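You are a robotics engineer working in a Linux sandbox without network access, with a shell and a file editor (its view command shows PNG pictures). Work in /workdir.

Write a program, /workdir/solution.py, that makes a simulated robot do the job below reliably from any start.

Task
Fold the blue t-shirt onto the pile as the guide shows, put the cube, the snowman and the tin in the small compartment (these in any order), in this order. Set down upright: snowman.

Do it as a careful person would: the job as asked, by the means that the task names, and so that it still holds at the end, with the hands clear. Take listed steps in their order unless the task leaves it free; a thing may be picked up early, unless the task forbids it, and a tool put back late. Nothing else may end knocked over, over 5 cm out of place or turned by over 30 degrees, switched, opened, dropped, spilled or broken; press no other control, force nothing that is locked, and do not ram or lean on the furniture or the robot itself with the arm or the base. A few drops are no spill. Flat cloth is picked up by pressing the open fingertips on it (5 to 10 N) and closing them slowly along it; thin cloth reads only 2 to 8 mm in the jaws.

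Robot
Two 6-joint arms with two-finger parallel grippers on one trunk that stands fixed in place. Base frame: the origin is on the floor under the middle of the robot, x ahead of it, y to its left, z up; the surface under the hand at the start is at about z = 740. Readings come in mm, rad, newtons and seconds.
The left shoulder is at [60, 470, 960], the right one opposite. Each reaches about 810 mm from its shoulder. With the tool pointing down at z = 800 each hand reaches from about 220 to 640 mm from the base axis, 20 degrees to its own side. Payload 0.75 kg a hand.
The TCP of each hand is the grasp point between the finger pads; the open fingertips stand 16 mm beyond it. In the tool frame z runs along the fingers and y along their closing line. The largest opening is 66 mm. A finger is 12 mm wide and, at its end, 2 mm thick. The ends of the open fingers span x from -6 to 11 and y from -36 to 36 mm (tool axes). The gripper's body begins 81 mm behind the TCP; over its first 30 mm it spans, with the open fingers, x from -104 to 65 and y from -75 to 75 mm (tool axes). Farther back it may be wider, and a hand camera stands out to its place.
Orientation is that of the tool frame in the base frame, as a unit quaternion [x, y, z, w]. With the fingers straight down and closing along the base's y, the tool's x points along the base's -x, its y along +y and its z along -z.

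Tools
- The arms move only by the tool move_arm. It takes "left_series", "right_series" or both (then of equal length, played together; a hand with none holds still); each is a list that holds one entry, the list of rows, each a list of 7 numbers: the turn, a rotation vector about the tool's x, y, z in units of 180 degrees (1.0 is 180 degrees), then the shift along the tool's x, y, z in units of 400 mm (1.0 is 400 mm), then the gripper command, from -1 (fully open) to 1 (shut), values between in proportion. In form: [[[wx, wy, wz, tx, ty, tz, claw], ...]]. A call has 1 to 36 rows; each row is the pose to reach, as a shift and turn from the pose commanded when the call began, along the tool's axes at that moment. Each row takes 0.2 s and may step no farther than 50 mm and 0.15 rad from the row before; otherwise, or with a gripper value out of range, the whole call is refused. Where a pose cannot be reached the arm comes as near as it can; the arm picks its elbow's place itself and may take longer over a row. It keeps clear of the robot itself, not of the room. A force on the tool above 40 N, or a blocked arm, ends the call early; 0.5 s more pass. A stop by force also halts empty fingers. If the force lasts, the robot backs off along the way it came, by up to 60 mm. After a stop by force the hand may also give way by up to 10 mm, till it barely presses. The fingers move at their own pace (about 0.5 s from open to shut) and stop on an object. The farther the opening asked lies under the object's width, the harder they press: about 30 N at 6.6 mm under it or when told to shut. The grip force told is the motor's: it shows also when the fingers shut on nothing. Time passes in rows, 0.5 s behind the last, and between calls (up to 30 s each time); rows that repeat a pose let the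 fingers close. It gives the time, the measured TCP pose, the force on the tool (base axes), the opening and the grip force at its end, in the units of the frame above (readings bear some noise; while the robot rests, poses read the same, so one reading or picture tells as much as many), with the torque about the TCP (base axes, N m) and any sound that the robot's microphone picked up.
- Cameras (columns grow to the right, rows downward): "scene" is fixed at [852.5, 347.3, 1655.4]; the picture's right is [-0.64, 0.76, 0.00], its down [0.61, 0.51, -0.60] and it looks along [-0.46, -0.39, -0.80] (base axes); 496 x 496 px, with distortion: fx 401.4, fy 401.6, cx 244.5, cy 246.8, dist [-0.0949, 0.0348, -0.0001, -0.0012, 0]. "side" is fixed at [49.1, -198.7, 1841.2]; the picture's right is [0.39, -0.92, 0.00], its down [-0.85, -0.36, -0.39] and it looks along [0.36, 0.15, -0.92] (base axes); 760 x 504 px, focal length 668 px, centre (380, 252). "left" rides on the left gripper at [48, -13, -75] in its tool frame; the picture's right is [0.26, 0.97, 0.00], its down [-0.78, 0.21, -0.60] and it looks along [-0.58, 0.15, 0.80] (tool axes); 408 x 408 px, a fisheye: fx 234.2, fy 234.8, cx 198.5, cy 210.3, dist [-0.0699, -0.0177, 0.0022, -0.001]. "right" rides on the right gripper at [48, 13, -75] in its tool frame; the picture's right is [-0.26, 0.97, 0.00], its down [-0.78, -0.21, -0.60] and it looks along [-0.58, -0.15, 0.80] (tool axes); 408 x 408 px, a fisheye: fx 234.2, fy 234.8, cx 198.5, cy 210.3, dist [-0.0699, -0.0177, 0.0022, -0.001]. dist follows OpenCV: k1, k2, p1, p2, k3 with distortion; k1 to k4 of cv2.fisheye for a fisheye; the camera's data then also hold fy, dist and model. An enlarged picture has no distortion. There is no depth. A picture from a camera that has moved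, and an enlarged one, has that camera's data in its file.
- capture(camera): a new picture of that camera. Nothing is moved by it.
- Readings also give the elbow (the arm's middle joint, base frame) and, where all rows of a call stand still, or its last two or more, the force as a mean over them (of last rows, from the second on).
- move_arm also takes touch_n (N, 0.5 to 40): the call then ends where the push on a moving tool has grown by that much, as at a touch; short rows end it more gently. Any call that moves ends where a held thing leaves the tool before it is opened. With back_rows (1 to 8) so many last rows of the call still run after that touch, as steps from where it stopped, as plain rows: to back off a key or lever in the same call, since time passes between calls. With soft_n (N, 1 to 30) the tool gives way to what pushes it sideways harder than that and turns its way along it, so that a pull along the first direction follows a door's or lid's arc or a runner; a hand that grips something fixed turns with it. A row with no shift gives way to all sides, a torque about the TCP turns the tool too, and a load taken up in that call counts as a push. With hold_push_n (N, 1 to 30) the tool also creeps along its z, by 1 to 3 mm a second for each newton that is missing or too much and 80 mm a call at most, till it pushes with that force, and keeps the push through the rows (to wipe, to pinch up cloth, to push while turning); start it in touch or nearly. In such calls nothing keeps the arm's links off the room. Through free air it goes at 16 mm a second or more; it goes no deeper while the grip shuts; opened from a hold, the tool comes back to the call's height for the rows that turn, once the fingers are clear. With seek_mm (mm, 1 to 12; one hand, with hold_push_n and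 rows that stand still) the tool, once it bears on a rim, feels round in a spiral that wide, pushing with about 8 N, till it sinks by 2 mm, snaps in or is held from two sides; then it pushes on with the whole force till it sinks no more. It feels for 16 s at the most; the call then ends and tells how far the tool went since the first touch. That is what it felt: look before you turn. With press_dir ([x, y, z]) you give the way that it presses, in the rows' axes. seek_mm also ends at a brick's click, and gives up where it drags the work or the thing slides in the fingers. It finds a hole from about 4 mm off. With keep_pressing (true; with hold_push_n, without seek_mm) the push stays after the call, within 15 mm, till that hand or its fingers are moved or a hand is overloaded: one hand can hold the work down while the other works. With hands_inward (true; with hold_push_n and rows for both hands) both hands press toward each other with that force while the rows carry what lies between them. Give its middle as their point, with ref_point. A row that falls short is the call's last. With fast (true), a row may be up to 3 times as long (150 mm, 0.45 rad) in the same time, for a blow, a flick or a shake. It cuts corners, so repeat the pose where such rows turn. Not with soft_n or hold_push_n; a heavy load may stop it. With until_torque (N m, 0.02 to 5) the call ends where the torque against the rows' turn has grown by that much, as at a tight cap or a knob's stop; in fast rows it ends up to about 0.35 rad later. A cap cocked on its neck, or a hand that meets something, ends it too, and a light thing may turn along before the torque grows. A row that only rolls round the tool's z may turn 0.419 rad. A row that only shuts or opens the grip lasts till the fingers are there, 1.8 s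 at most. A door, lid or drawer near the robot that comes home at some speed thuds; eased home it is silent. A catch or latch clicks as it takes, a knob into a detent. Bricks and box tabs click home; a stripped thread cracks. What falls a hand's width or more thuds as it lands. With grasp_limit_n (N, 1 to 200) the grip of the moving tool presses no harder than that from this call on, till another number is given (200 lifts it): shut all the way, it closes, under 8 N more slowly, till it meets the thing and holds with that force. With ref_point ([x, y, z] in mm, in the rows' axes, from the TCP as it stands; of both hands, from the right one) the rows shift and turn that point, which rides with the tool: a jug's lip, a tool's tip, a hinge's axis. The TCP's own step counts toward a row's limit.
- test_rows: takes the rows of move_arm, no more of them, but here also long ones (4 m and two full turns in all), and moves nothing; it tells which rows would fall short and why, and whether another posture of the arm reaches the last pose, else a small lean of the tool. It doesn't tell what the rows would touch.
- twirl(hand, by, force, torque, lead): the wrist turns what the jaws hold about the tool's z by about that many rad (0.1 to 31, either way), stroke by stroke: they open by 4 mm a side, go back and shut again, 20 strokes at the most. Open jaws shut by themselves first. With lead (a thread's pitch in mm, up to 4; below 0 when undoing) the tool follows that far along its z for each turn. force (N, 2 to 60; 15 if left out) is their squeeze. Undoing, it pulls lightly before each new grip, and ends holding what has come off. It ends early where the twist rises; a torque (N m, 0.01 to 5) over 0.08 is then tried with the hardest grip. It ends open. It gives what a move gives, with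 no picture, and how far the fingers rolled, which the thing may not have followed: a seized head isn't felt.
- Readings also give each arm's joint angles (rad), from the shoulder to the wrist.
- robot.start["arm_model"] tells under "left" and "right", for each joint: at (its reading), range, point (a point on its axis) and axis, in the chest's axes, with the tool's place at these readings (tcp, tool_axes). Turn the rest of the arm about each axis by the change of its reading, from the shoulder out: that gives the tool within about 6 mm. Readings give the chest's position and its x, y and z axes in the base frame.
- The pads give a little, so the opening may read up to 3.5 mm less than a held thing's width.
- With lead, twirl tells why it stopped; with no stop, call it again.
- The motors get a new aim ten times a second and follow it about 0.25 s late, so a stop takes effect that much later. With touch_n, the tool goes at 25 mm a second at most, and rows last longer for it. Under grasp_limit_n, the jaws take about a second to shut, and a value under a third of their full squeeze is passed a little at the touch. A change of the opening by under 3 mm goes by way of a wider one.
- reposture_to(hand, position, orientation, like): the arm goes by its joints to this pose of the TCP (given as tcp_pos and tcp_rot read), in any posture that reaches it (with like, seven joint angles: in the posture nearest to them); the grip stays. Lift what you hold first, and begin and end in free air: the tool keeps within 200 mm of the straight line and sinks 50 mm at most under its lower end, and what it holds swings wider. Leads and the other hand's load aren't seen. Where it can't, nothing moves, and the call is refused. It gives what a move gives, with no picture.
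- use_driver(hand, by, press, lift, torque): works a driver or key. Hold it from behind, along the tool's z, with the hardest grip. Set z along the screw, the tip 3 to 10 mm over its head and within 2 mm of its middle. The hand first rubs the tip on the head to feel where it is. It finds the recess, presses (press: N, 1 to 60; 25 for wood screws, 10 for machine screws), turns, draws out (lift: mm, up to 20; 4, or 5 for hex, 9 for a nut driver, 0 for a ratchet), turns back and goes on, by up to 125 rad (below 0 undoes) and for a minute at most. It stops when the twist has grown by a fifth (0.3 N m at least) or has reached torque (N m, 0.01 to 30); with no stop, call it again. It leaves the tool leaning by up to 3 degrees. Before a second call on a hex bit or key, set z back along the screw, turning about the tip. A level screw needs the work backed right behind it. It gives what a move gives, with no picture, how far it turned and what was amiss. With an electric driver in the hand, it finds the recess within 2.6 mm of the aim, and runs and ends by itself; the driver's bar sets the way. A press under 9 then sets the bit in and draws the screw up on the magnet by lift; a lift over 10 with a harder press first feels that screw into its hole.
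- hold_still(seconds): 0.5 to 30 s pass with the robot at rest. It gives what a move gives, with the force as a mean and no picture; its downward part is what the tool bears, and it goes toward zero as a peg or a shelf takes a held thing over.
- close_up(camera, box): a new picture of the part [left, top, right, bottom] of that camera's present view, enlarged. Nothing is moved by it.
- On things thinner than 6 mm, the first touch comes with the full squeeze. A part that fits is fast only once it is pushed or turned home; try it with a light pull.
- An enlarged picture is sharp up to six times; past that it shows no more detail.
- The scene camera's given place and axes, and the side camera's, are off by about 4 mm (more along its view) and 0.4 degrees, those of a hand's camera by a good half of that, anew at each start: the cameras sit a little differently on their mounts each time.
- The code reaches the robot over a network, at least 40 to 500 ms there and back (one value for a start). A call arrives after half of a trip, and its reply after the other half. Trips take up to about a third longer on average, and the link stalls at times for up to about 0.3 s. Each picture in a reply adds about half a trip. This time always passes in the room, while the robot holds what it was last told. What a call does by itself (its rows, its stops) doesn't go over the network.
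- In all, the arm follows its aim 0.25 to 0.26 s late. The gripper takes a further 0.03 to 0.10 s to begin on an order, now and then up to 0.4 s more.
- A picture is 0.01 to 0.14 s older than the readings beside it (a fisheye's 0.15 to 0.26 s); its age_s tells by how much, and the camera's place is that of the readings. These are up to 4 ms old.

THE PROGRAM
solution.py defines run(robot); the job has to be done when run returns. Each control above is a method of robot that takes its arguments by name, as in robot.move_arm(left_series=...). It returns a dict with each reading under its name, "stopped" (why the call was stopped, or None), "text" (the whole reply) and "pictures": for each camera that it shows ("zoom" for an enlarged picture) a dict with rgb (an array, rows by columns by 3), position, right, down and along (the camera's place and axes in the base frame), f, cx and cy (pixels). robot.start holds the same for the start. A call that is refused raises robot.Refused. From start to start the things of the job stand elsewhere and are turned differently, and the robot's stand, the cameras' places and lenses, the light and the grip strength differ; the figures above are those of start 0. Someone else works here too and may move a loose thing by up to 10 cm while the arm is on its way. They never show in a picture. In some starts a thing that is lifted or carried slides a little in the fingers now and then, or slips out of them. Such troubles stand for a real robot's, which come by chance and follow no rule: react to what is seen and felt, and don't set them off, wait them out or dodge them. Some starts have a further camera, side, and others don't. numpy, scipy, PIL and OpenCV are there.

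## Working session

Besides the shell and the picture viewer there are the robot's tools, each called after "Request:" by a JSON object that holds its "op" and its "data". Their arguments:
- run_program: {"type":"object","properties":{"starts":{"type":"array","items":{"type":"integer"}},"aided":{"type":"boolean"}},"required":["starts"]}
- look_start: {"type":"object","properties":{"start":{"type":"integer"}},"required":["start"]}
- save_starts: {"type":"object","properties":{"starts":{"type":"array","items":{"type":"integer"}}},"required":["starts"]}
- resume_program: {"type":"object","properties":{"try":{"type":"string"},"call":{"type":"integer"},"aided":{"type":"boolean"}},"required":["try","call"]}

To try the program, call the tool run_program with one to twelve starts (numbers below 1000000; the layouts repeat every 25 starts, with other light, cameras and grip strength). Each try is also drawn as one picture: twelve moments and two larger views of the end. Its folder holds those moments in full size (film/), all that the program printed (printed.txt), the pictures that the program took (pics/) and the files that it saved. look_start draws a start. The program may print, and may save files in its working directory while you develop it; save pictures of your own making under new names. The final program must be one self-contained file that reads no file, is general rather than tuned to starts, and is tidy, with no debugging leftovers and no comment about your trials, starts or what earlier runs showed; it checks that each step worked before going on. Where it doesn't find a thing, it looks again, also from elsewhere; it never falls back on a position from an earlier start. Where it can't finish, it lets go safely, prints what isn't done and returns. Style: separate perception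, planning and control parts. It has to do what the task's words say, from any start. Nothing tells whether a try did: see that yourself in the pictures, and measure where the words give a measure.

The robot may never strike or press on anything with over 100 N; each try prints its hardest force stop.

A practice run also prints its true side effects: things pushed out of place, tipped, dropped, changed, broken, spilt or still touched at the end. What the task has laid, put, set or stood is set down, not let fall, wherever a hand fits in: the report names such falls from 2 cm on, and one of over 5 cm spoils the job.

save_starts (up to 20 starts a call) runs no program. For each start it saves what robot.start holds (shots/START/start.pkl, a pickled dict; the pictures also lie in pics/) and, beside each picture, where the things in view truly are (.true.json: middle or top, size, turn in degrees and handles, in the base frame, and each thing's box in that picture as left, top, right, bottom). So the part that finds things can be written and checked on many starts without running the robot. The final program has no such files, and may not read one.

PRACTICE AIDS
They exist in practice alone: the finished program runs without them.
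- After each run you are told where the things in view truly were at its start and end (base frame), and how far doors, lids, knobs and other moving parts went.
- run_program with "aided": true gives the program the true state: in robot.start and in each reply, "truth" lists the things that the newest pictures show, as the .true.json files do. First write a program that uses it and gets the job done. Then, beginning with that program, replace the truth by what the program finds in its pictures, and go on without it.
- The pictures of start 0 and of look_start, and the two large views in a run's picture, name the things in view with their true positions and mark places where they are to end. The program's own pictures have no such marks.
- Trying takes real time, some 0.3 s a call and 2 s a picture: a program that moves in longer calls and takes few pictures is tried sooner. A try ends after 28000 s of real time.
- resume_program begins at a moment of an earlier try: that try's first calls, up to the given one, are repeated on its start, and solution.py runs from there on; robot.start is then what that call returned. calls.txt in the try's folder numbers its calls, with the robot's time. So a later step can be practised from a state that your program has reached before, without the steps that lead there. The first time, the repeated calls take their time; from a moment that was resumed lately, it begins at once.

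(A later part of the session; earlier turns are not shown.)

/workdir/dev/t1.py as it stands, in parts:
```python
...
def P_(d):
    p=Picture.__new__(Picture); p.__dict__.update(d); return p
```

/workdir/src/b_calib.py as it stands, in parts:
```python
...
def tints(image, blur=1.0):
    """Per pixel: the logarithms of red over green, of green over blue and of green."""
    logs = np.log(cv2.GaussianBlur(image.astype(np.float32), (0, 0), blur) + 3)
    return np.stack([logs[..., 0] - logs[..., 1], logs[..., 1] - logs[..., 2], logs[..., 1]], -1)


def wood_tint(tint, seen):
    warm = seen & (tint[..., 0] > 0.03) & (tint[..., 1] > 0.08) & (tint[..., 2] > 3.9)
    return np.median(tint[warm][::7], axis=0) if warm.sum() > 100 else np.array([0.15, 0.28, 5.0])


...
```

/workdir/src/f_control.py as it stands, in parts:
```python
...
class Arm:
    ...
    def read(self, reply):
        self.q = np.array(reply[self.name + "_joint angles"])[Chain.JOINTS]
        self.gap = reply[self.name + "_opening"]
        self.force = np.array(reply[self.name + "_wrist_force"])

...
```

```bash
cd /workdir; cat dev/dbg.py dev/x_common.py dev/e8.py dev/fake.py dev/t1.py dev/v3.py dev/sheet.py; ls runs cache
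```

```text
# ---- development helpers
import pickle, time, sys, os, traceback
T0=time.time()
class Spy:
    def __init__(s,robot):
        s.r=robot; s.start=robot.start; s.Refused=robot.Refused; s.truth=robot.start.get('truth'); s.n=0; s.t=robot.start.get('time_s',0); s.last=robot.start; s.things={}
        for t in s.truth or []: s.things[t['name']]=t
    def __getattr__(s,name):
        f=getattr(s.r,name)
        def call(**k):
            s.n+=1; r=f(**k); s.t=r.get('time_s',s.t)
            if 'time_s' in r: s.last=r
            for t in r.get('truth') or []: s.things[t['name']]=t
            return r
        return call
def r1(v): return np.round(np.asarray(v,float),1).tolist()
def r0(v): return np.round(np.asarray(v,float)).astype(int).tolist()
def log(rig,tag,*hands):
    s=f"[{rig.robot.n} t={rig.robot.t} real={time.time()-T0:.0f}] {tag}"
    for h in hands:
        a=rig.arms[h]; p,R=a.pose(); s+=f" | {h[0]} aim={r0(a.position)} d={r1(p-a.position)} rot={r1(np.degrees(turn_vector(R@a.rotation.T)))} F={r0(a.force)} gap={a.gap} q={r0(np.degrees(a.q))}"
    note(s)
def keep(name,obj): pickle.dump(obj,open(name+'.pkl','wb'))
def save(name,im): cv2.imwrite(name+'.jpg',np.ascontiguousarray(im[...,::-1]) if im.ndim==3 else im,[1,92])
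def note(*a):
    with open('log.txt','a') as f: print(*a,file=f)
def truth_shirt(rig):
    t=rig.robot.things.get('blue baby t-shirt')
    return '' if not t else f"hem={r0(t['own_corners'][:2])} sl={r0(t['own_corners'][2:])} neck={r0(t['neck'])} open={t.get('lies_open')} top={t.get('top_z')}"
def scene_shot(rig,name,c,rad):
    for cam in ('scene','side'):
        if cam not in rig.fixed: continue
        P=rig.fixed[cam]; c=np.array(c,float); u=P.project(c); k=P.focal[0]*rad/norm(c-P.position); H,W=P.rgb.shape[:2]
        try:
            r=rig.robot.close_up(camera=cam,box=[int(v) for v in (max(0,u[0]-k),max(0,u[1]-k),min(W,u[0]+k),min(H,u[1]+k))])
            im=r['pictures']['zoom']['rgb']; o=(im.shape[1]-im.shape[0])//2; save(f'{name}_{cam}',bright(im[:,o:o+im.shape[0]]))
        except Exception as e: note('no shot',e)
def bright(im): return np.clip(im*(215/np.percentile(im,97)),0,255).astype(np.uint8)
def begin(robot):
    import re
    number=int(re.search(r'start(\d+)',os.getcwd()).group(1)); f=f'/workdir/cache/start{number}.pkl'; spy=Spy(robot)
    resumed='arm_model' not in robot.start or robot.start.get('time_s',0)>0
    if resumed: spy.start=pickle.load(open(f,'rb'))
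    else: pickle.dump(dict(robot.start),open(f,'wb'))
    fixed={c:Picture(p) for c,p in spy.start['pictures'].items() if c in('scene','side')}
    rig=Rig(spy); rig.fixed=fixed; rig.number=number; rig.resumed=resumed
    if resumed:
        rig.wait()
        for a in rig.arms.values(): a.opening=a.gap
    return rig
def T(rig):
    t=rig.robot.things['blue baby t-shirt']; c=np.array(t['own_corners'])[:,:2]
    return dict(h1=c[0],h2=c[1],s1=c[2],s2=c[3],neck=np.array(t['neck'][:2]))
def safe(rig,fn,*a,**k):
    try: fn(*a,**k); return True
    except Halted as e: note('HALT',str(e)[:200]); log(rig,'halted',*HANDS); return False
def pinch(rig,grips,press=7.0,hover=25,close=1.0):
    if any(g.rotation is None for g in grips.values()): note('grip cost',round(orient_grips(rig.arms,grips)))
    rig.move(**{h:[Step(at(g.point,g.z+hover+45),g.rotation,g.opening),Step(at(g.point,g.z+hover),speed=150)] for h,g in grips.items()})
    rig.trim(*grips); z={h:g.z+8*np.hypot(*g.rotation[:2,2]) for h,g in grips.items()}
    if not safe(rig,rig.move,False,**{h:[Step(at(g.point,z[h]),speed=80),Step(press=press,seconds=0.4),Step(press=press,opening=0,seconds=close)] for h,g in grips.items()}):
        safe(rig,rig.move,False,**{h:[Step(at(g.point,z[h]),g.rotation,press=press,opening=0,seconds=0.6)] for h,g in grips.items()})
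    log(rig,'pinched',*grips)
    for h in grips: rig.arms[h].trim=np.zeros(6)
def top(rig,name,c,rad,height=430):
    V=look_down(rig,np.array(c,float),rad,height); g=Grid.around(c,rad,1.0)
    save(name,np.hstack([bright(g.view(v,745)[0]) for v in V])); keep(name,dict(V=[[p.__dict__ for p in v] for v in V],things=dict(rig.robot.things)))
    log(rig,name+' '+truth_shirt(rig)); return V,g
def setup(robot):
    rig=begin(robot); f=f'/workdir/cache/{rig.number}.pkl'
    if os.path.exists(f):
        d=pickle.load(open(f,'rb'))
        for h in HANDS: rig.arms[h].calibration.x=d[h]; rig.arms[h].restart()
        for h in HANDS: rig.swing(h,*view_pose(rig.arms[h].chain,np.array([430,SIDE[h]*60]),420,170))
        rig.edge=find_edge(rig); note('edge',rig.edge)
        return rig
    pics=map_table(rig); keep('map',dict(pics=[p.__dict__ for p in pics],things=dict(rig.robot.things)))
    for h in HANDS:
        calibrate(rig,h); rig.move(**{h:Step(*view_pose(rig.arms[h].chain,np.array([430,SIDE[h]*100]),420))})
    pickle.dump({h:rig.arms[h].calibration.x for h in HANDS},open(f,'wb')); rig.edge=find_edge(rig); note('edge',rig.edge); return rig
def find_edge(rig):
    V=look_down(rig,np.array([330,0.]),200,400); g=Grid((170,340),(-200,200))
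    im=g.view(V[0],TABLE)[0].astype(float); p=np.percentile(np.log(im[...,0]+5),80,axis=1); d=p[:-4]-p[4:]; d[p[4:]<2]=0
    return g.corner[0]-(d.argmax()+2)
def heap_frame(rig):
    t=rig.robot.things['blue baby t-shirt']; c=np.array(t['centre']); a=heading(np.array(t['neck'])-c)
    V=look_down(rig,c,170,350); g=Grid.around(c,170,1.0); m=largest(footprint(g,V,750)); c=g.where(m).mean(0)
    return (lambda u,v: c+u*direction(a)+v*direction(a+90)),a
def G(rig,h,xy,yaw,opening,pitch=0):
    g=Grip(xy,yaw+90,opening); g.rotation=leaned(rig.arms[h].chain,at(xy,TABLE+30),tool(yaw,pitch)); return g
def two(rig,pts):
    L,R=rig.arms['left'],rig.arms['right']; d=(L.position-R.position)[:2]; a0=heading(d); s0=norm(d)
    return {h:[(np.array(c,float)+SIDE[h]*(s or s0)/2*at(direction(a),0),yaw_of(rig.arms[h].rotation)+wrap(a-a0)) for c,a,s in pts] for h in HANDS}
def let_go(rig,hands,opening=30,away=None):
    safe(rig,rig.move,**{h:[Step(opening=opening,seconds=0.4),Step(rig.arms[h].position+(away[h] if away else np.array([0,SIDE[h]*15,60.])),tilted(rig.arms[h].chain,rig.arms[h].position+[0,0,60],yaw_of(rig.arms[h].rotation),lean_of(rig.arms[h].rotation)))] for h in hands})
def cuffs(rig):
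    F,a=heap_frame(rig); s2=F(-104,-40); s1=F(25,57)
    pinch(rig,dict(right=G(rig,'right',s2,a-41,40,pitch=25),left=G(rig,'left',s1,a-180,30,pitch=25)),hover=45)
    e=rig.edge
    safe(rig,rig.glide,lean=25,left=[(at(s1,800),a-180),([e+170,110,900],-75),([e+290,165,1010],-75)],right=[(at(s2,800),a-41),([e+170,-110,900],75),([e+290,-165,1010],75)])
    log(rig,'up '+truth_shirt(rig),*HANDS)
    safe(rig,rig.glide,lean=15,**two(rig,[([e+300,0,940],90,335),([e+180,0,810],90,335),([e+70,0,756],90,335)]))
    let_go(rig,HANDS,35)
def hem_frame(rig):
    t=T(rig); l,r=sorted([t['h1'],t['h2']],key=lambda p:-p[1]); u=unit(l-r); n=left_of(u)
    return l,r,u,(n if n@(t['neck']-l)>0 else -n)
def stretch(rig,most=430,step=12):
    while True:
        L,R=rig.arms['left'],rig.arms['right']; d=L.position-R.position; lag=norm(d)-norm(L.pose()[0]-R.pose()[0]); note('span',round(norm(d)),'lag',round(lag,1),L.gap,R.gap)
        if lag>8 or norm(d)>most: return norm(d)-lag-6
        if not safe(rig,rig.move,**{h:Step(rig.arms[h].position+SIDE[h]*step/2*unit(d)) for h in HANDS}): return norm(d)
def run(robot):
    try: main(robot)
    except Exception: note(traceback.format_exc())
def hem_lay(rig,variant,y0=0):
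    l,r,u,n=hem_frame(rig); grips={}
    for h,c in (('left',l),('right',r)):
        w=-SIDE[h]*u
        if variant==0: grips[h]=Grip(c+12*w+8*n,heading(w+n),36)
        if variant==1: grips[h]=Grip(c+9*w+9*n,heading(n),30)
        if variant==2: grips[h]=Grip(c+13*w+13*n,heading(w-n),30)
        if variant==3: grips[h]=Grip(c+11*w+9*n,heading(w),32)
    pinch(rig,grips); e=rig.edge; c=(rig.arms['left'].position+rig.arms['right'].position)/2; a=heading(u); s=norm(grips['left'].point-grips['right'].point)+240-norm(l-r); x0=min(e+390,630)
    safe(rig,rig.glide,**two(rig,[(c+[0,0,60],a,None),([e+230,y0,1000],90,s),([e+280,y0,1130],90,s),([x0,y0,1120],90,s)]))
    scene_shot(rig,'e_hang',[x0,y0,960],260); log(rig,'hang '+truth_shirt(rig),*HANDS)
    safe(rig,rig.glide,**two(rig,[([x0-10,y0,1075],90,s),([x0-130,y0,1030],90,s),([x0-250,y0,930],90,s),([e+20,y0,820],90,s),([e-15,y0,775],90,s)]))
    log(rig,'laid',*HANDS); let_go(rig,HANDS)
def shoulders(rig,V,g,variant):
    l,r,u,n=hem_frame(rig); m=largest(footprint(g,V,745)); grips={}
    for h,c in (('left',l),('right',r)):
        out=SIDE[h]*u; t=np.arange(40,260.); pts=c+14*out+np.outer(t,n); k=g.value(m,pts).argmax(); p=pts[k]+(10*n if variant%2==0 else 13*n)
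        grips[h]=Grip(p,heading(n) if variant%2==0 else heading(u),28,30)
    pinch(rig,grips); e=rig.edge; c=(rig.arms['left'].position+rig.arms['right'].position)/2; a=heading(u); s=norm(grips['left'].point-grips['right'].point)
    safe(rig,rig.glide,**two(rig,[(c+[0,0,50],a,None),([e+120,0,1000],90,s),([e+20,0,1100],90,s)]))
    s=stretch(rig,s+40); scene_shot(rig,'e_hang',[e+20,0,940],260); log(rig,'hang '+truth_shirt(rig),*HANDS)
    if variant<2: way=[([e-10,0,1060],90,s),([e+80,0,1000],90,s),([e+220,0,830],90,s),([e+335,0,750],90,s)]
    else: way=[([e-30,0,1085],90,s),([e-30,0,980],90,s),([e+60,0,880],90,s),([e+200,0,790],90,s),([e+335,0,750],90,s)]
    safe(rig,rig.glide,**two(rig,way)); log(rig,'laid',*HANDS); let_go(rig,HANDS)
def generic(rig,V,g,tag):
    m=largest(footprint(g,V,750)); P=g.where(m); c=P.mean(0); d=np.linalg.norm(P-c,axis=1)-0.25*(P-c)[:,1]; tip=P[d.argmax()]
    near=P[np.linalg.norm(P-tip,axis=1)<35]; inw=unit(near.mean(0)-tip); e=rig.edge; x=e+170
    rig.move(left=Step([330,380,1000],tool(-30,30)))
    pinch(rig,dict(right=Grip(tip+15*inw,heading(inw)+90,46,30)),hover=45); R=rig.arms['right']; yaw=yaw_of(R.rotation)
    safe(rig,rig.glide,right=[(R.position+[0,0,90],yaw),([x,0,1050],50),([x-20,130,1190],60)]); log(rig,'hang '+truth_shirt(rig),'right')
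    safe(rig,rig.glide,right=[([x-20,170,1080],60),([x,50,1030],55),([x,-230,950],35)]); log(rig,'dragged '+truth_shirt(rig),'right')
    V=look_down(rig,np.array([x,40.]),170,330,('left',),1); g=Grid.around([x,40],170); m=largest(footprint(g,V,745)); P=g.where(m); tip=P[P[:,1].argmax()]
    near=P[np.linalg.norm(P-tip,axis=1)<35]; inw=unit(near.mean(0)-tip); im=bright(g.view(V[0],745)[0]); cv2.circle(im,tuple(r0(g.pixels(tip+13*inw))),4,(255,0,0),1); save(tag+'_far',im)
    pinch(rig,dict(left=Grip(tip+13*inw,heading(inw)+90,36,45))); L=rig.arms['left']; s=norm(L.position-R.position)
    safe(rig,rig.glide,lean=15,left=[(L.position+[0,0,60],yaw_of(L.rotation)),([e+290,s/2-5,1040],-60)],right=[(R.position+[0,0,40],35),([e+290,5-s/2,1040],60)])
    s=stretch(rig); scene_shot(rig,tag+'_hang',[e+290,0,920],260); log(rig,'up '+truth_shirt(rig),*HANDS)
    safe(rig,rig.glide,lean=15,**two(rig,[([e+340,0,990],90,s),([e+180,0,830],90,s),([e+50,0,756],90,s)])); let_go(rig,HANDS,35)
def main(robot):
    rig=setup(robot); e=rig.edge; grp=rig.number//25; v={3:0,20:1,22:2,24:3}[rig.number%25]; c=[e+190,0]
    if grp<2:
        cuffs(rig); V,g=top(rig,'top1',c,260)
        if grp==0: shoulders(rig,V,g,v)
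        else: hem_lay(rig,v)
        top(rig,'top2',c,260)
    else:
        for k in (0,1):
            V,g=top(rig,f'top{k}',c,260); generic(rig,V,g,f'g{k}')
        top(rig,'top2',c,260)
# a kinematic stand-in for the robot, to catch plain errors before a run
import pickle,sys,os,numpy as np
n=int(sys.argv[1]) if len(sys.argv)>1 else 3
src=open('/workdir/solution.py').read(); os.makedirs(f'/tmp/fake_start{n}',exist_ok=True); os.chdir(f'/tmp/fake_start{n}')
if os.path.exists('log.txt'): os.remove('log.txt')
exec(src.replace("else: pickle.dump(dict(robot.start),open(f,'wb'))",""))
class Fake:
    class Refused(Exception): pass
    def __init__(s):
        s.start=pickle.load(open(f'/workdir/shots/{n%25}/start.pkl','rb')); s.state=dict(s.start)
        s.truth=list(pickle.load(open(sys.argv[2] if len(sys.argv)>2 else '/workdir/runs/008_start20/top1.pkl','rb'))['things'].values()); s.start['truth']=s.truth
        s.ch={h:Chain(s.start['arm_model'][h],np.array(s.start['chest position'])) for h in HANDS}
        s.q={h:np.array(s.start[h+'_joint angles'])[Chain.JOINTS] for h in HANDS}; s.t=0
    def reply(s,dt,**k):
        s.t+=dt
        for h in HANDS: s.state[h+'_joint angles']=np.insert(s.q[h],2,0).tolist()
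        return dict(s.state,time_s=round(s.t,1),text='',truth=s.truth,**k)
    def hold_still(s,seconds): return s.reply(seconds)
    def reposture_to(s,hand,position,orientation,like):
        R=Rotation.from_quat(orientation).as_matrix(); s.q[hand]=s.ch[hand].inverse(np.array(position)+TIP*R[:,2],R,np.array(like)[Chain.JOINTS]); return s.reply(3)
    def move_arm(s,**k):
        for h in HANDS:
            if h+'_series' not in k: continue
            rows=k[h+'_series'][0]; assert len(rows)<=36; c=s.ch[h]; p,R=c.forward(s.q[h])[:2]; p=p-TIP*R[:,2]; last=(p,R); bad=None
            for r in rows:
                R1=R@turn(np.array(r[:3])*np.pi); p1=p+R@np.array(r[3:6])*400
                assert norm(p1-last[0])<50 and norm(turn_vector(last[1].T@R1))<0.15; last=(p1,R1)
                q=c.inverse(p1+TIP*R1[:,2],R1,s.q[h]); st=norm(p1+(TIP-c.hand_length)*R1[:,2]-c.shoulder)
                if st>600 or (q<c.limits[:,0]+.03).any() or (q>c.limits[:,1]-.03).any() or np.abs(q-s.q[h]).max()>0.5 or q[4]<0.08: bad=(h,r0(p1),round(st),r0(np.degrees(q)),r0(np.degrees(q-s.q[h])))
                s.q[h]=q
            if bad: note('!!',*bad)
            s.state[h+'_opening']=round(max(3,(1-rows[-1][6])*33),1)
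        room=clearance({h:type('A',(),dict(chain=s.ch[h])) for h in HANDS},{h:s.ch[h].forward(s.q[h])[:2] for h in HANDS})
        if room<8: note('!! room',round(room))
        return s.reply(0.2*len(rows)+0.5)
    def close_up(s,camera,box): return s.reply(0.3,pictures=dict(zoom=s.start['pictures'][camera]))
    def capture(s,camera): return s.reply(0.3)
if 'footprint' in globals() and len(sys.argv)<4:
    footprint=lambda grid,*a,**k: np.linalg.norm(grid.points(0)[...,:2]-grid.xy(np.array(grid.shape[::-1])/2),axis=-1)<80
    find_edge=lambda rig:250
run(Fake()); print(open('log.txt').read())
import glob
for f in sorted(glob.glob('src/*.py'))+['dev/dbg.py']: exec(open(f).read())
def P_(d):
    p=Picture.__new__(Picture); p.__dict__.update(d); return p
exec(open('dev/t1.py').read())
ims=[]
for f in sys.argv[1:]:
    d=pickle.load(open(f,'rb')); V=[[P_(p) for p in v] for v in d['V']]; g=Grid((170,690),(-260,260)); im=bright(g.view(V[1],744)[0]); t=time.time()
    try: s=Shirt(g,V)
    except Trouble as e: print(f,e); continue
    ok=s.square_end((215,280),range(360)); px=g.pixels(s.points).astype(int); m=np.zeros(g.shape,np.uint8); m[px[:,1],px[:,0]]=1
    cv2.drawContours(im,cv2.findContours(m,0,1)[0],-1,(255,0,0),1)
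    if ok: cv2.polylines(im,[g.pixels(s.frame.world(np.array([s.length,0,0,s.length]),np.array([1,1,-1,-1])*s.width/2)).astype(np.int32)],True,(255,255,0),1)
    for p,w in s.tips(): cv2.line(im,tuple(r0(g.pixels(p))),tuple(r0(g.pixels(p+20*w))),(0,255,0),2)
    print(f[5:],len(s.points),s.print_shows,ok and (r0([s.frame.angle,s.width,s.length]),[len(s.sleeve(k)) for k in (1,-1)]),round(time.time()-t,2))
    cv2.putText(im,f[5:-4],(4,20),0,0.7,(255,0,0),2); ims.append(cv2.resize(im,(320,320),interpolation=cv2.INTER_AREA))
while len(ims)%5: ims.append(ims[0]*0)
cv2.imwrite('tmp/m.png',np.vstack([np.hstack(ims[i:i+5]) for i in range(0,len(ims),5)])[...,::-1])
import sys,cv2,numpy as np,os
# usage: sheet.py run cell starts(,) names(,)  -> tmp/m.png ; double views are cut to their right half
run,cell=sys.argv[1],int(sys.argv[2]); rows=[]
for s in sys.argv[3].split(','):
    row=[]
    for n in sys.argv[4].split(','):
        f=f'runs/{run}_start{s}/{n}.jpg'; im=cv2.imread(f) if os.path.exists(f) else np.zeros((9,9,3),np.uint8)
        if im.shape[1]==2*im.shape[0]: im=im[:,im.shape[0]:]
        k=cell/max(im.shape[:2]); im=cv2.resize(im,None,fx=k,fy=k,interpolation=cv2.INTER_AREA if k<1 else cv2.INTER_CUBIC); c=np.zeros((cell,cell,3),np.uint8); c[:im.shape[0],:im.shape[1]]=im[:cell,:cell]
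        for col,w in (((0,0,0),3),((0,255,255),1)): cv2.putText(c,f'{s}:{n}',(4,14),0,0.45,col,w)
        row.append(c)
    rows.append(np.hstack(row))
per=int(sys.argv[5]) if len(sys.argv)>5 else 1
while len(rows)%per: rows.append(rows[0]*0)
cv2.imwrite(sys.argv[6] if len(sys.argv)>6 else 'tmp/m.png',np.vstack([np.hstack(rows[i:i+per]) for i in range(0,len(rows),per)]))
cache:
20.pkl
22.pkl
24.pkl
28.pkl
3.pkl
45.pkl
47.pkl
49.pkl
53.pkl
70.pkl
72.pkl
74.pkl
start20.pkl
start22.pkl
start24.pkl
start28.pkl
start3.pkl
start45.pkl
start47.pkl
start49.pkl
start53.pkl
start70.pkl
start72.pkl
start74.pkl

runs:
003_start0
004_start0
005_start16
005_start21
005_start3
005_start6
006_start10
006_start21
006_start3
006_start4
007_start20
007_start22
007_start24
007_start3
008_start20
008_start22
008_start24
008_start28
008_start3
008_start45
008_start47
008_start49
008_start53
008_start70
008_start72
008_start74
009_start20
009_start22
009_start24
009_start28
009_start3
009_start45
009_start47
009_start49
009_start53
009_start70
009_start72
009_start74
010_start28
011_start20
011_start22
011_start24
011_start28
011_start3
011_start45
011_start47
011_start49
011_start53
011_start70
011_start72
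011_start74
```

View /workdir/start0/pics/000_scene.png

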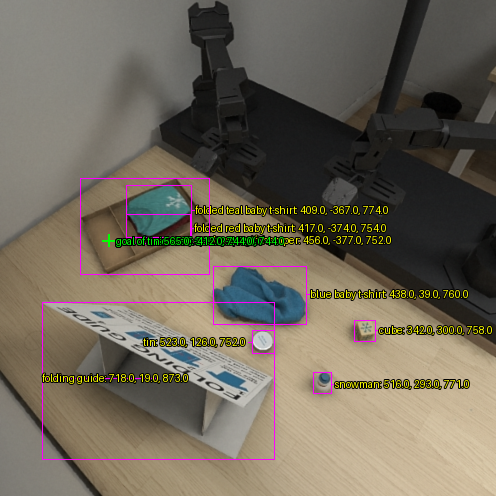

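```bash
cd /workdir; ls shots/3 shots/3/pics; cat shots/3/pics/*scene*.true.json | python3 -c "
import json,sys
d=json.load(sys.stdin)
for t in (d if isinstance(d,list) else d.get('things',d)): print(json.dumps(t))
"; python3 dev/sheet.py 011 300 3,20,22,24 top1,e_hang_scene,top2 1; tail -20 runs/011_start3/log.txt
```

```text
shots/3:
pics
start.pkl

shots/3/pics:
000_left.json
000_left.png
000_left.true.json
000_right.json
000_right.png
000_right.true.json
000_scene.json
000_scene.png
000_scene.true.json
000_side.json
000_side.png
000_side.true.json
{"name": "blue baby t-shirt", "centre": [404.0, -33.0, 760.0], "corners": [[313.0, -76.0, 742.0], [423.0, -144.0, 762.0], [448.0, 75.0, 751.0], [393.0, 88.0, 761.0]], "top_z": 795.0, "own_corners": [[361.0, -9.0, 741.0], [392.0, -15.0, 742.0], [343.0, 1.0, 743.0], [432.0, -88.0, 741.0]], "lies_open": 0.28, "neck": [414.0, 36.0, 742.0], "box": [226, 245, 305, 313]}
{"name": "cube", "centre": [403.0, 265.0, 758.0], "size": [36.0, 36.0, 36.0], "yaw": 93.0, "tilt": 0, "foot_top_z": [740.0, 776.0], "box": [195, 344, 219, 372]}
{"name": "small compartment", "top": [555.0, -360.0, 744.0], "size": [208.0, 82.0], "yaw": -85.0}
{"name": "snowman", "centre": [402.0, 355.0, 771.0], "size": [40.0, 40.0, 62.0], "yaw": 91.0, "tilt": 0, "foot_top_z": [740.0, 802.0], "box": [176, 367, 199, 401]}
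{"name": "tin", "centre": [314.0, 231.0, 752.0], "size": [50.0, 50.0, 24.0], "yaw": 147.0, "tilt": 0, "foot_top_z": [740.0, 764.0], "box": [244, 348, 270, 374]}
{"name": "folded teal baby t-shirt", "centre": [393.0, -378.0, 774.0], "size": [163.0, 178.0, 20.0], "yaw": -84.0, "tilt": 0, "foot_top_z": [764.0, 784.0], "box": [276, 193, 343, 225]}
{"name": "folded red baby t-shirt", "centre": [403.0, -371.0, 754.0], "size": [163.0, 178.0, 20.0], "yaw": -87.0, "tilt": 0, "foot_top_z": [742.0, 766.0], "box": [274, 205, 340, 233]}
{"name": "brown gift hamper", "centre": [441.0, -369.0, 752.0], "size": [220.0, 320.0, 24.0], "yaw": -85.0, "tilt": 0, "foot_top_z": [740.0, 764.0], "box": [226, 188, 352, 246]}
{"name": "folding guide", "centre": [758.0, -106.0, 873.0], "size": [420.0, 193.0, 265.0], "yaw": -98.0, "tilt": 0, "foot_top_z": [740.0, 1005.0], "box": [57, 115, 213, 289]}
edge 251.0
HALT stopped in row 9 (left hand): the held thing left the tool; the commanded pose is now the measured one
[17 t=18.3 real=74] halted | l aim=[369, 13, 747] d=[0.0, 0.0, 0.0] rot=[0.0, 0.0, 0.0] F=[0, 0, 2] gap=5.5 q=[51, 43, 87, 33, 35, -67] | r aim=[449, -136, 744] d=[0.0, 0.0, 0.0] rot=[0.0, 0.0, 0.0] F=[-1, 0, 1] gap=7.8 q=[42, 36, 103, -2, 19, 2]
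[18 t=19.6 real=89] pinched | r aim=[448, -130, 745] d=[2.8, -6.6, -0.6] rot=[-0.1, -0.1, -0.9] F=[7, 4, 2] gap=2.2 q=[42, 36, 104, -4, 17, 3] | l aim=[370, 11, 745] d=[-0.4, 0.5, 1.1] rot=[0.1, -0.1, -0.5] F=[-3, 3, 10] gap=2.2 q=[51, 43, 87, 32, 36, -67]
[19 t=23.1 real=127] up hem=[[520, -123, 816], [521, 99, 795]] sl=[[518, 158, 1007], [524, -183, 968]] neck=[535, 20, 912] open=0.19 top=1032.0 | l aim=[541, 165, 1010] d=[-0.5, -6.0, 1.2] rot=[0.0, -0.4, -1.0] F=[-5, 2, -2] gap=2.2 q=[34, 21, 70, 0, 62, -37] | r aim=[541, -165, 1010] d=[-1.0, 1.4, -0.8] rot=[-0.2, 0.0, 0.2] F=[-7, -2, -2] gap=2.2 q=[34, 23, 69, -2, 66, -42]
[27 t=31.8 real=177] top1 hem=[[479, -131, 742], [516, 111, 742]] sl=[[283, 176, 743], [341, -162, 749]] neck=[403, 40, 746] open=0.64 top=770.0
grip cost 13
[29 t=44.3 real=259] pinched | l aim=[369, 148, 742] d=[-1.5, 0.6, -0.3] rot=[0.2, 0.4, -0.3] F=[0, 1, 10] gap=4.8 q=[48, 35, 100, 1, 44, -47] | r aim=[359, -127, 742] d=[-1.2, -1.3, 1.1] rot=[-0.1, 0.4, -0.1] F=[-2, -2, 12] gap=4.8 q=[50, 37, 95, -1, 50, -32]
span 275 lag 2.2 2.2 3.0
span 287 lag 3.8 2.2 3.0
span 299 lag 2.9 2.2 3.0
span 311 lag 5.3 2.2 3.0
span 323 lag 8.8 2.2 3.0
[36 t=51.2 real=315] hang hem=[[247, -121, 846], [229, 102, 826]] sl=[[243, 211, 1039], [247, -188, 1105]] neck=[283, 39, 1088] open=0.19 top=1115.0 | l aim=[271, 161, 1100] d=[-3.1, -5.0, -0.9] rot=[-0.1, 0.0, -1.0] F=[3, -9, 2] gap=2.2 q=[58, 3, 76, 1, 100, -34] | r aim=[271, -161, 1100] d=[-1.1, 3.8, 1.0] rot=[0.2, -0.0, 0.2] F=[3, 9, 3] gap=3.0 q=[57, 3, 76, -2, 103, -26]
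[37 t=55.5 real=342] laid | l aim=[586, 154, 750] d=[-4.9, -1.7, -3.4] rot=[0.6, 0.5, -1.2] F=[-9, 3, 2] gap=2.2 q=[33, 58, 54, 0, 59, -61] | r aim=[586, -154, 750] d=[-3.0, 0.9, -4.0] rot=[-0.4, 0.4, 0.4] F=[-8, -4, 2] gap=3.0 q=[32, 61, 47, -2, 66, -52]
[44 t=61.9 real=364] top2 hem=[[313, -131, 751], [285, 120, 746]] sl=[[510, 222, 741], [584, -169, 747]] neck=[608, 44, 742] open=0.94 top=762.0
```

View /workdir/tmp/m.png

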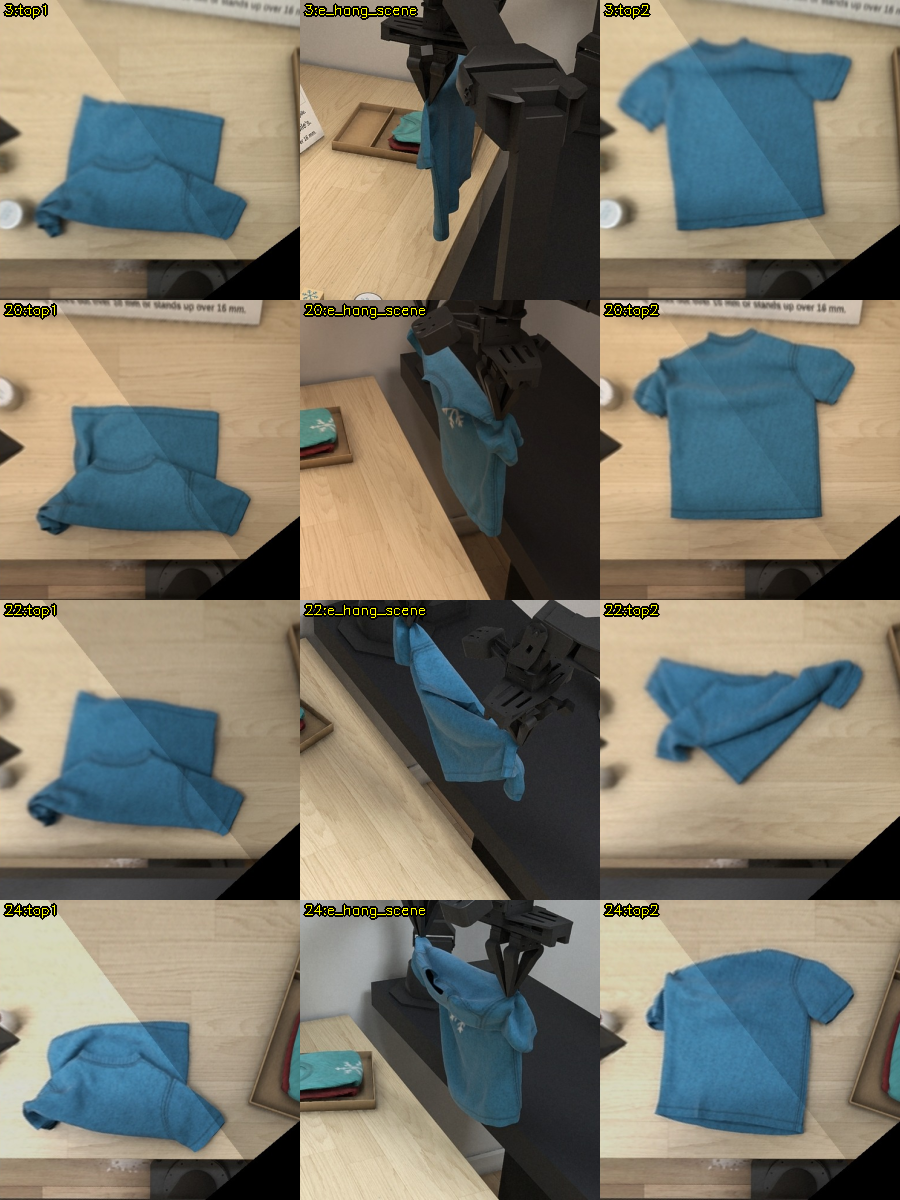

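```bash
cd /workdir; python3 dev/sheet.py 011 300 53,70,72,74 top0,g0_hang_scene,top1,top2 1; cat runs/011_start53/log.txt | cut -c1-260
```

```text
edge 230.0
[14 t=7.9 real=14] top0 hem=[[361, -9, 741], [392, -15, 742]] sl=[[343, 1, 743], [432, -88, 741]] neck=[414, 36, 742] open=0.28 top=795.0
grip cost 6
[17 t=21.5 real=92] pinched | r aim=[425, -123, 742] d=[1.8, -2.1, -0.8] rot=[0.0, 0.2, 0.3] F=[0, -1, 8] gap=2.3 q=[42, 47, 77, -2, 59, -40]
[18 t=25.7 real=131] hang hem=[[467, 131, 1044], [359, 94, 902]] sl=[[325, 152, 885], [402, 115, 1172]] neck=[433, 194, 1064] open=0.14 top=1221.0 | r aim=[380, 130, 1190] d=[1.8, -0.6, 4.9] rot=[0.9, -0.8, 0.1] F=[-4, -6, -3] gap=2.3 q=[61, 31, 41, -1, 46, 1]
[19 t=29.9 real=164] dragged hem=[[431, -266, 778], [359, -80, 743]] sl=[[391, -7, 751], [403, -246, 927]] neck=[456, -192, 795] open=0.23 top=989.0 | r aim=[400, -230, 950] d=[0.1, -0.1, 0.4] rot=[-0.0, -0.3, 0.6] F=[5, 4, 0] gap=2.3 q=[34, 14, 89, -2, 79, 0]
grip cost 5
[24 t=38.9 real=215] pinched | l aim=[387, -19, 743] d=[-4.2, 0.4, -1.4] rot=[0.4, 0.4, -0.6] F=[-2, 1, 6] gap=3.1 q=[56, 60, 50, 3, 64, -17]
span 286 lag 0.1 3.1 2.3
span 298 lag 3.6 3.1 2.3
span 310 lag 3.8 3.1 2.3
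span 322 lag 4.7 3.1 2.3
span 334 lag 4.5 3.1 2.3
span 346 lag 5.1 3.1 2.3
span 358 lag 6.5 3.1 2.3
span 370 lag 6.2 3.1 2.3
span 382 lag 7.6 3.1 2.3
span 394 lag 11.0 3.1 2.3
[36 t=49.1 real=298] up hem=[[532, -154, 859], [522, 72, 827]] sl=[[519, 199, 1041], [513, -197, 1017]] neck=[543, 2, 974] open=0.15 top=1073.0 | l aim=[520, 197, 1040] d=[-2.1, -5.7, -0.6] rot=[-0.3, -0.0, -0.9] F=[8, -7, 2] gap=3.1 q=[31, 27, 54, 2, 82, -26]
[44 t=58.3 real=344] top1 hem=[[472, -172, 748], [493, 79, 751]] sl=[[274, 182, 753], [298, -197, 750]] neck=[360, -5, 746] open=0.68 top=767.0
grip cost 5
[47 t=71.7 real=412] pinched | r aim=[281, -190, 742] d=[1.4, -0.5, 1.3] rot=[0.3, -0.4, 0.3] F=[1, -1, 11] gap=3.1 q=[50, 26, 118, -2, 38, -31]
[48 t=76.6 real=455] hang hem=[[353, 83, 1008], [446, 180, 872]] sl=[[317, 141, 855], [392, 126, 1194]] neck=[409, 194, 1041] open=0.15 top=1214.0 | r aim=[380, 130, 1190] d=[3.0, 0.2, 1.4] rot=[0.4, -0.3, -0.0] F=[-4, -7, -4] gap=2.7 q=[61, 32, 39, -1, 47, 2]
[49 t=80.8 real=484] dragged hem=[[382, -247, 746], [508, -49, 745]] sl=[[312, -10, 755], [405, -233, 949]] neck=[452, -142, 801] open=0.31 top=982.0 | r aim=[400, -230, 950] d=[-0.4, 0.1, 1.0] rot=[0.0, -0.1, 0.5] F=[5, 3, 0] gap=2.7 q=[34, 14, 89, -2, 79, 0]
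grip cost 0
[54 t=89.8 real=533] pinched | l aim=[312, -18, 742] d=[0.8, 3.2, -1.8] rot=[0.4, 0.2, -0.0] F=[1, -2, 9] gap=2.3 q=[63, 54, 61, 1, 63, 3]
span 300 lag 0.5 2.3 2.7
span 312 lag 3.2 2.3 2.7
span 324 lag 2.9 2.3 2.7
span 336 lag 3.2 2.3 2.7
span 348 lag 3.1 2.3 2.7
span 360 lag 4.0 2.3 2.7
span 372 lag 3.5 2.3 2.7
span 384 lag 6.4 2.3 2.7
span 396 lag 10.9 2.3 2.7
[65 t=99.2 real=614] up hem=[[530, -164, 847], [543, 70, 820]] sl=[[520, 196, 1054], [523, -196, 1039]] neck=[547, -9, 987] open=0.16 top=1070.0 | l aim=[520, 198, 1040] d=[-1.7, -5.7, -0.2] rot=[-0.4, -0.0, -0.7] F=[9, -6, 3] gap=2.3 q=[31, 27, 54, 2, 82, -26
[73 t=112.8 real=666] top2 hem=[[483, -177, 744], [497, 75, 752]] sl=[[259, 174, 751], [293, -209, 748]] neck=[350, -17, 746] open=0.7 top=770.0
```

View /workdir/tmp/m.png

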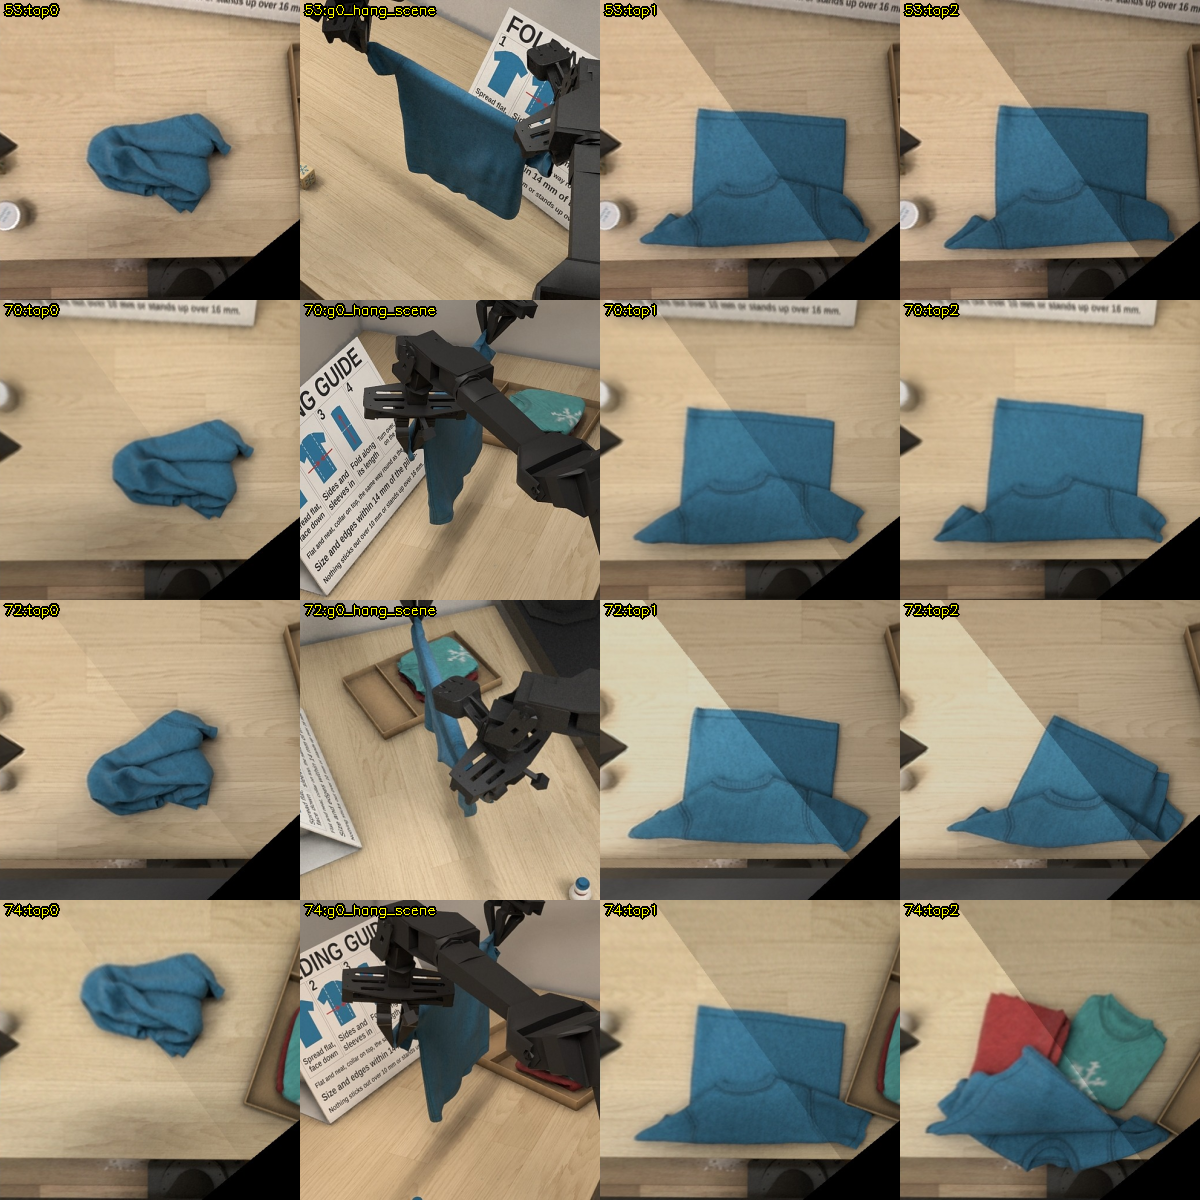

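```bash
cd /workdir; cat > dev/v4.py <<'E'
exec(open('dev/t1.py').read())
import glob
for f in sorted(glob.glob('runs/011_start*/top1.pkl')):
    d=pickle.load(open(f,'rb')); t=d['things']['blue baby t-shirt']; c=np.mean(t['own_corners'],0); s=f[9:16]
    for v in d['V']:
        for p in v:
            p=P_(p); ti=tints(p.rgb,0.8); w=wood_tint(ti,np.ones(ti.shape[:2],bool)); off=ti-w
            b=(ti[...,0]<-0.25)&(ti[...,1]<0.1)
            s+=f" | {p.rgb.shape[:2] if 0 else ''}w{np.round(w,2)} b{np.round(np.median(off[b],0),2) if b.any() else ''}"
    print(s.replace('  ',' '))
print(p.rgb.shape,p.focal)
E
python3 dev/v4.py
```

```text
start20 | w[0.13 0.24 4.91] b[-0.71 -0.44 -0.24] | w[0.13 0.23 5.05] b[-0.71 -0.43 -0.63] | w[0.17 0.27 4.84] b[-0.69 -0.2 -0.17] | w[0.16 0.25 4.87] b[-0.72 -0.43 -0.33]
start22 | w[0.16 0.22 4.83] b[-0.71 -0.43 -0.18] | w[0.17 0.21 5.14] b[-0.71 -0.43 -0.64] | w[0.12 0.21 4.74] b[-0.72 -0.21 -0.28] | w[0.1 0.18 4.87] b[-0.73 -0.43 -0.41]
start24 | w[0.09 0.2 4.66] b[-0.78 -0.46 0.23] | w[0.03 0.15 5.24] b[-0.74 -0.44 -0.62] | w[0.11 0.19 5.03] b[-0.7 -0.22 -0.04] | w[0.11 0.16 5.13] b[-0.72 -0.42 -0.27]
start28 | w[0.11 0.25 4.89] b[-0.72 -0.43 -0.24] | w[0.11 0.25 5.01] b[-0.73 -0.44 -0.6 ] | w[0.14 0.27 4.88] b[-0.7 -0.21 -0.23] | w[0.13 0.25 4.85] b[-0.72 -0.43 -0.29]
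start3/ | w[0.18 0.25 4.86] b[-0.72 -0.43 -0.23] | w[0.17 0.25 5.14] b[-0.71 -0.43 -0.61] | w[0.12 0.24 4.86] b[-0.71 -0.22 -0.09] | w[0.1 0.21 4.91] b[-0.72 -0.43 -0.33]
start45 | w[0.14 0.22 4.91] b[-0.7 -0.41 -0.06] | w[0.14 0.22 5.15] b[-0.72 -0.43 -0.6 ] | w[0.1 0.22 4.97] b[-0.7 -0.21 -0.17] | w[0.08 0.19 5.06] b[-0.71 -0.42 -0.31]
start47 | w[0.08 0.2 4.93] b[-0.73 -0.45 -0.29] | w[0.08 0.19 5.09] b[-0.72 -0.43 -0.6 ] | w[0.12 0.25 4.93] b[-0.69 -0.21 -0.27] | w[0.12 0.22 4.91] b[-0.72 -0.43 -0.36]
start49 | w[0.11 0.22 4.83] b[-0.72 -0.44 -0.14] | w[0.11 0.21 5.11] b[-0.72 -0.44 -0.59] | w[0.18 0.26 4.69] b[-0.72 -0.22 -0.01] | w[0.17 0.23 4.77] b[-0.73 -0.44 -0.34]
start53 | w[0.11 0.21 4.52] b[-0.72 -0.42 0.15] | w[0.12 0.21 5.08] b[-0.74 -0.43 -0.66] | w[0.17 0.25 4.74] b[-0.73 -0.23 -0.15] | w[0.15 0.21 4.95] b[-0.72 -0.42 -0.36]
start70 | w[0.1 0.19 4.64] b[-0.71 -0.41 0.21] | w[0.1 0.2 5.28] b[-0.72 -0.42 -0.63] | w[0.13 0.24 4.84] b[-0.71 -0.21 -0.14] | w[0.13 0.22 4.88] b[-0.73 -0.43 -0.36]
start72 | w[0.11 0.16 4.5 ] b[-0.68 -0.36 0.38] | w[0.14 0.21 5.3 ] b[-0.72 -0.42 -0.65] | w[0.13 0.23 4.94] b[-0.71 -0.2 -0.24] | w[0.08 0.15 5. ] b[-0.67 -0.35 -0.16]
start74 | w[0.12 0.22 4.55] b[-0.71 -0.42 0.13] | w[0.12 0.23 4.97] b[-0.74 -0.44 -0.63] | w[0.14 0.26 4.67] b[-0.73 -0.23 0.01] | w[0.11 0.22 4.88] b[-0.73 -0.42 -0.4 ]
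(408, 408, 3) [185.4 185.4]
```

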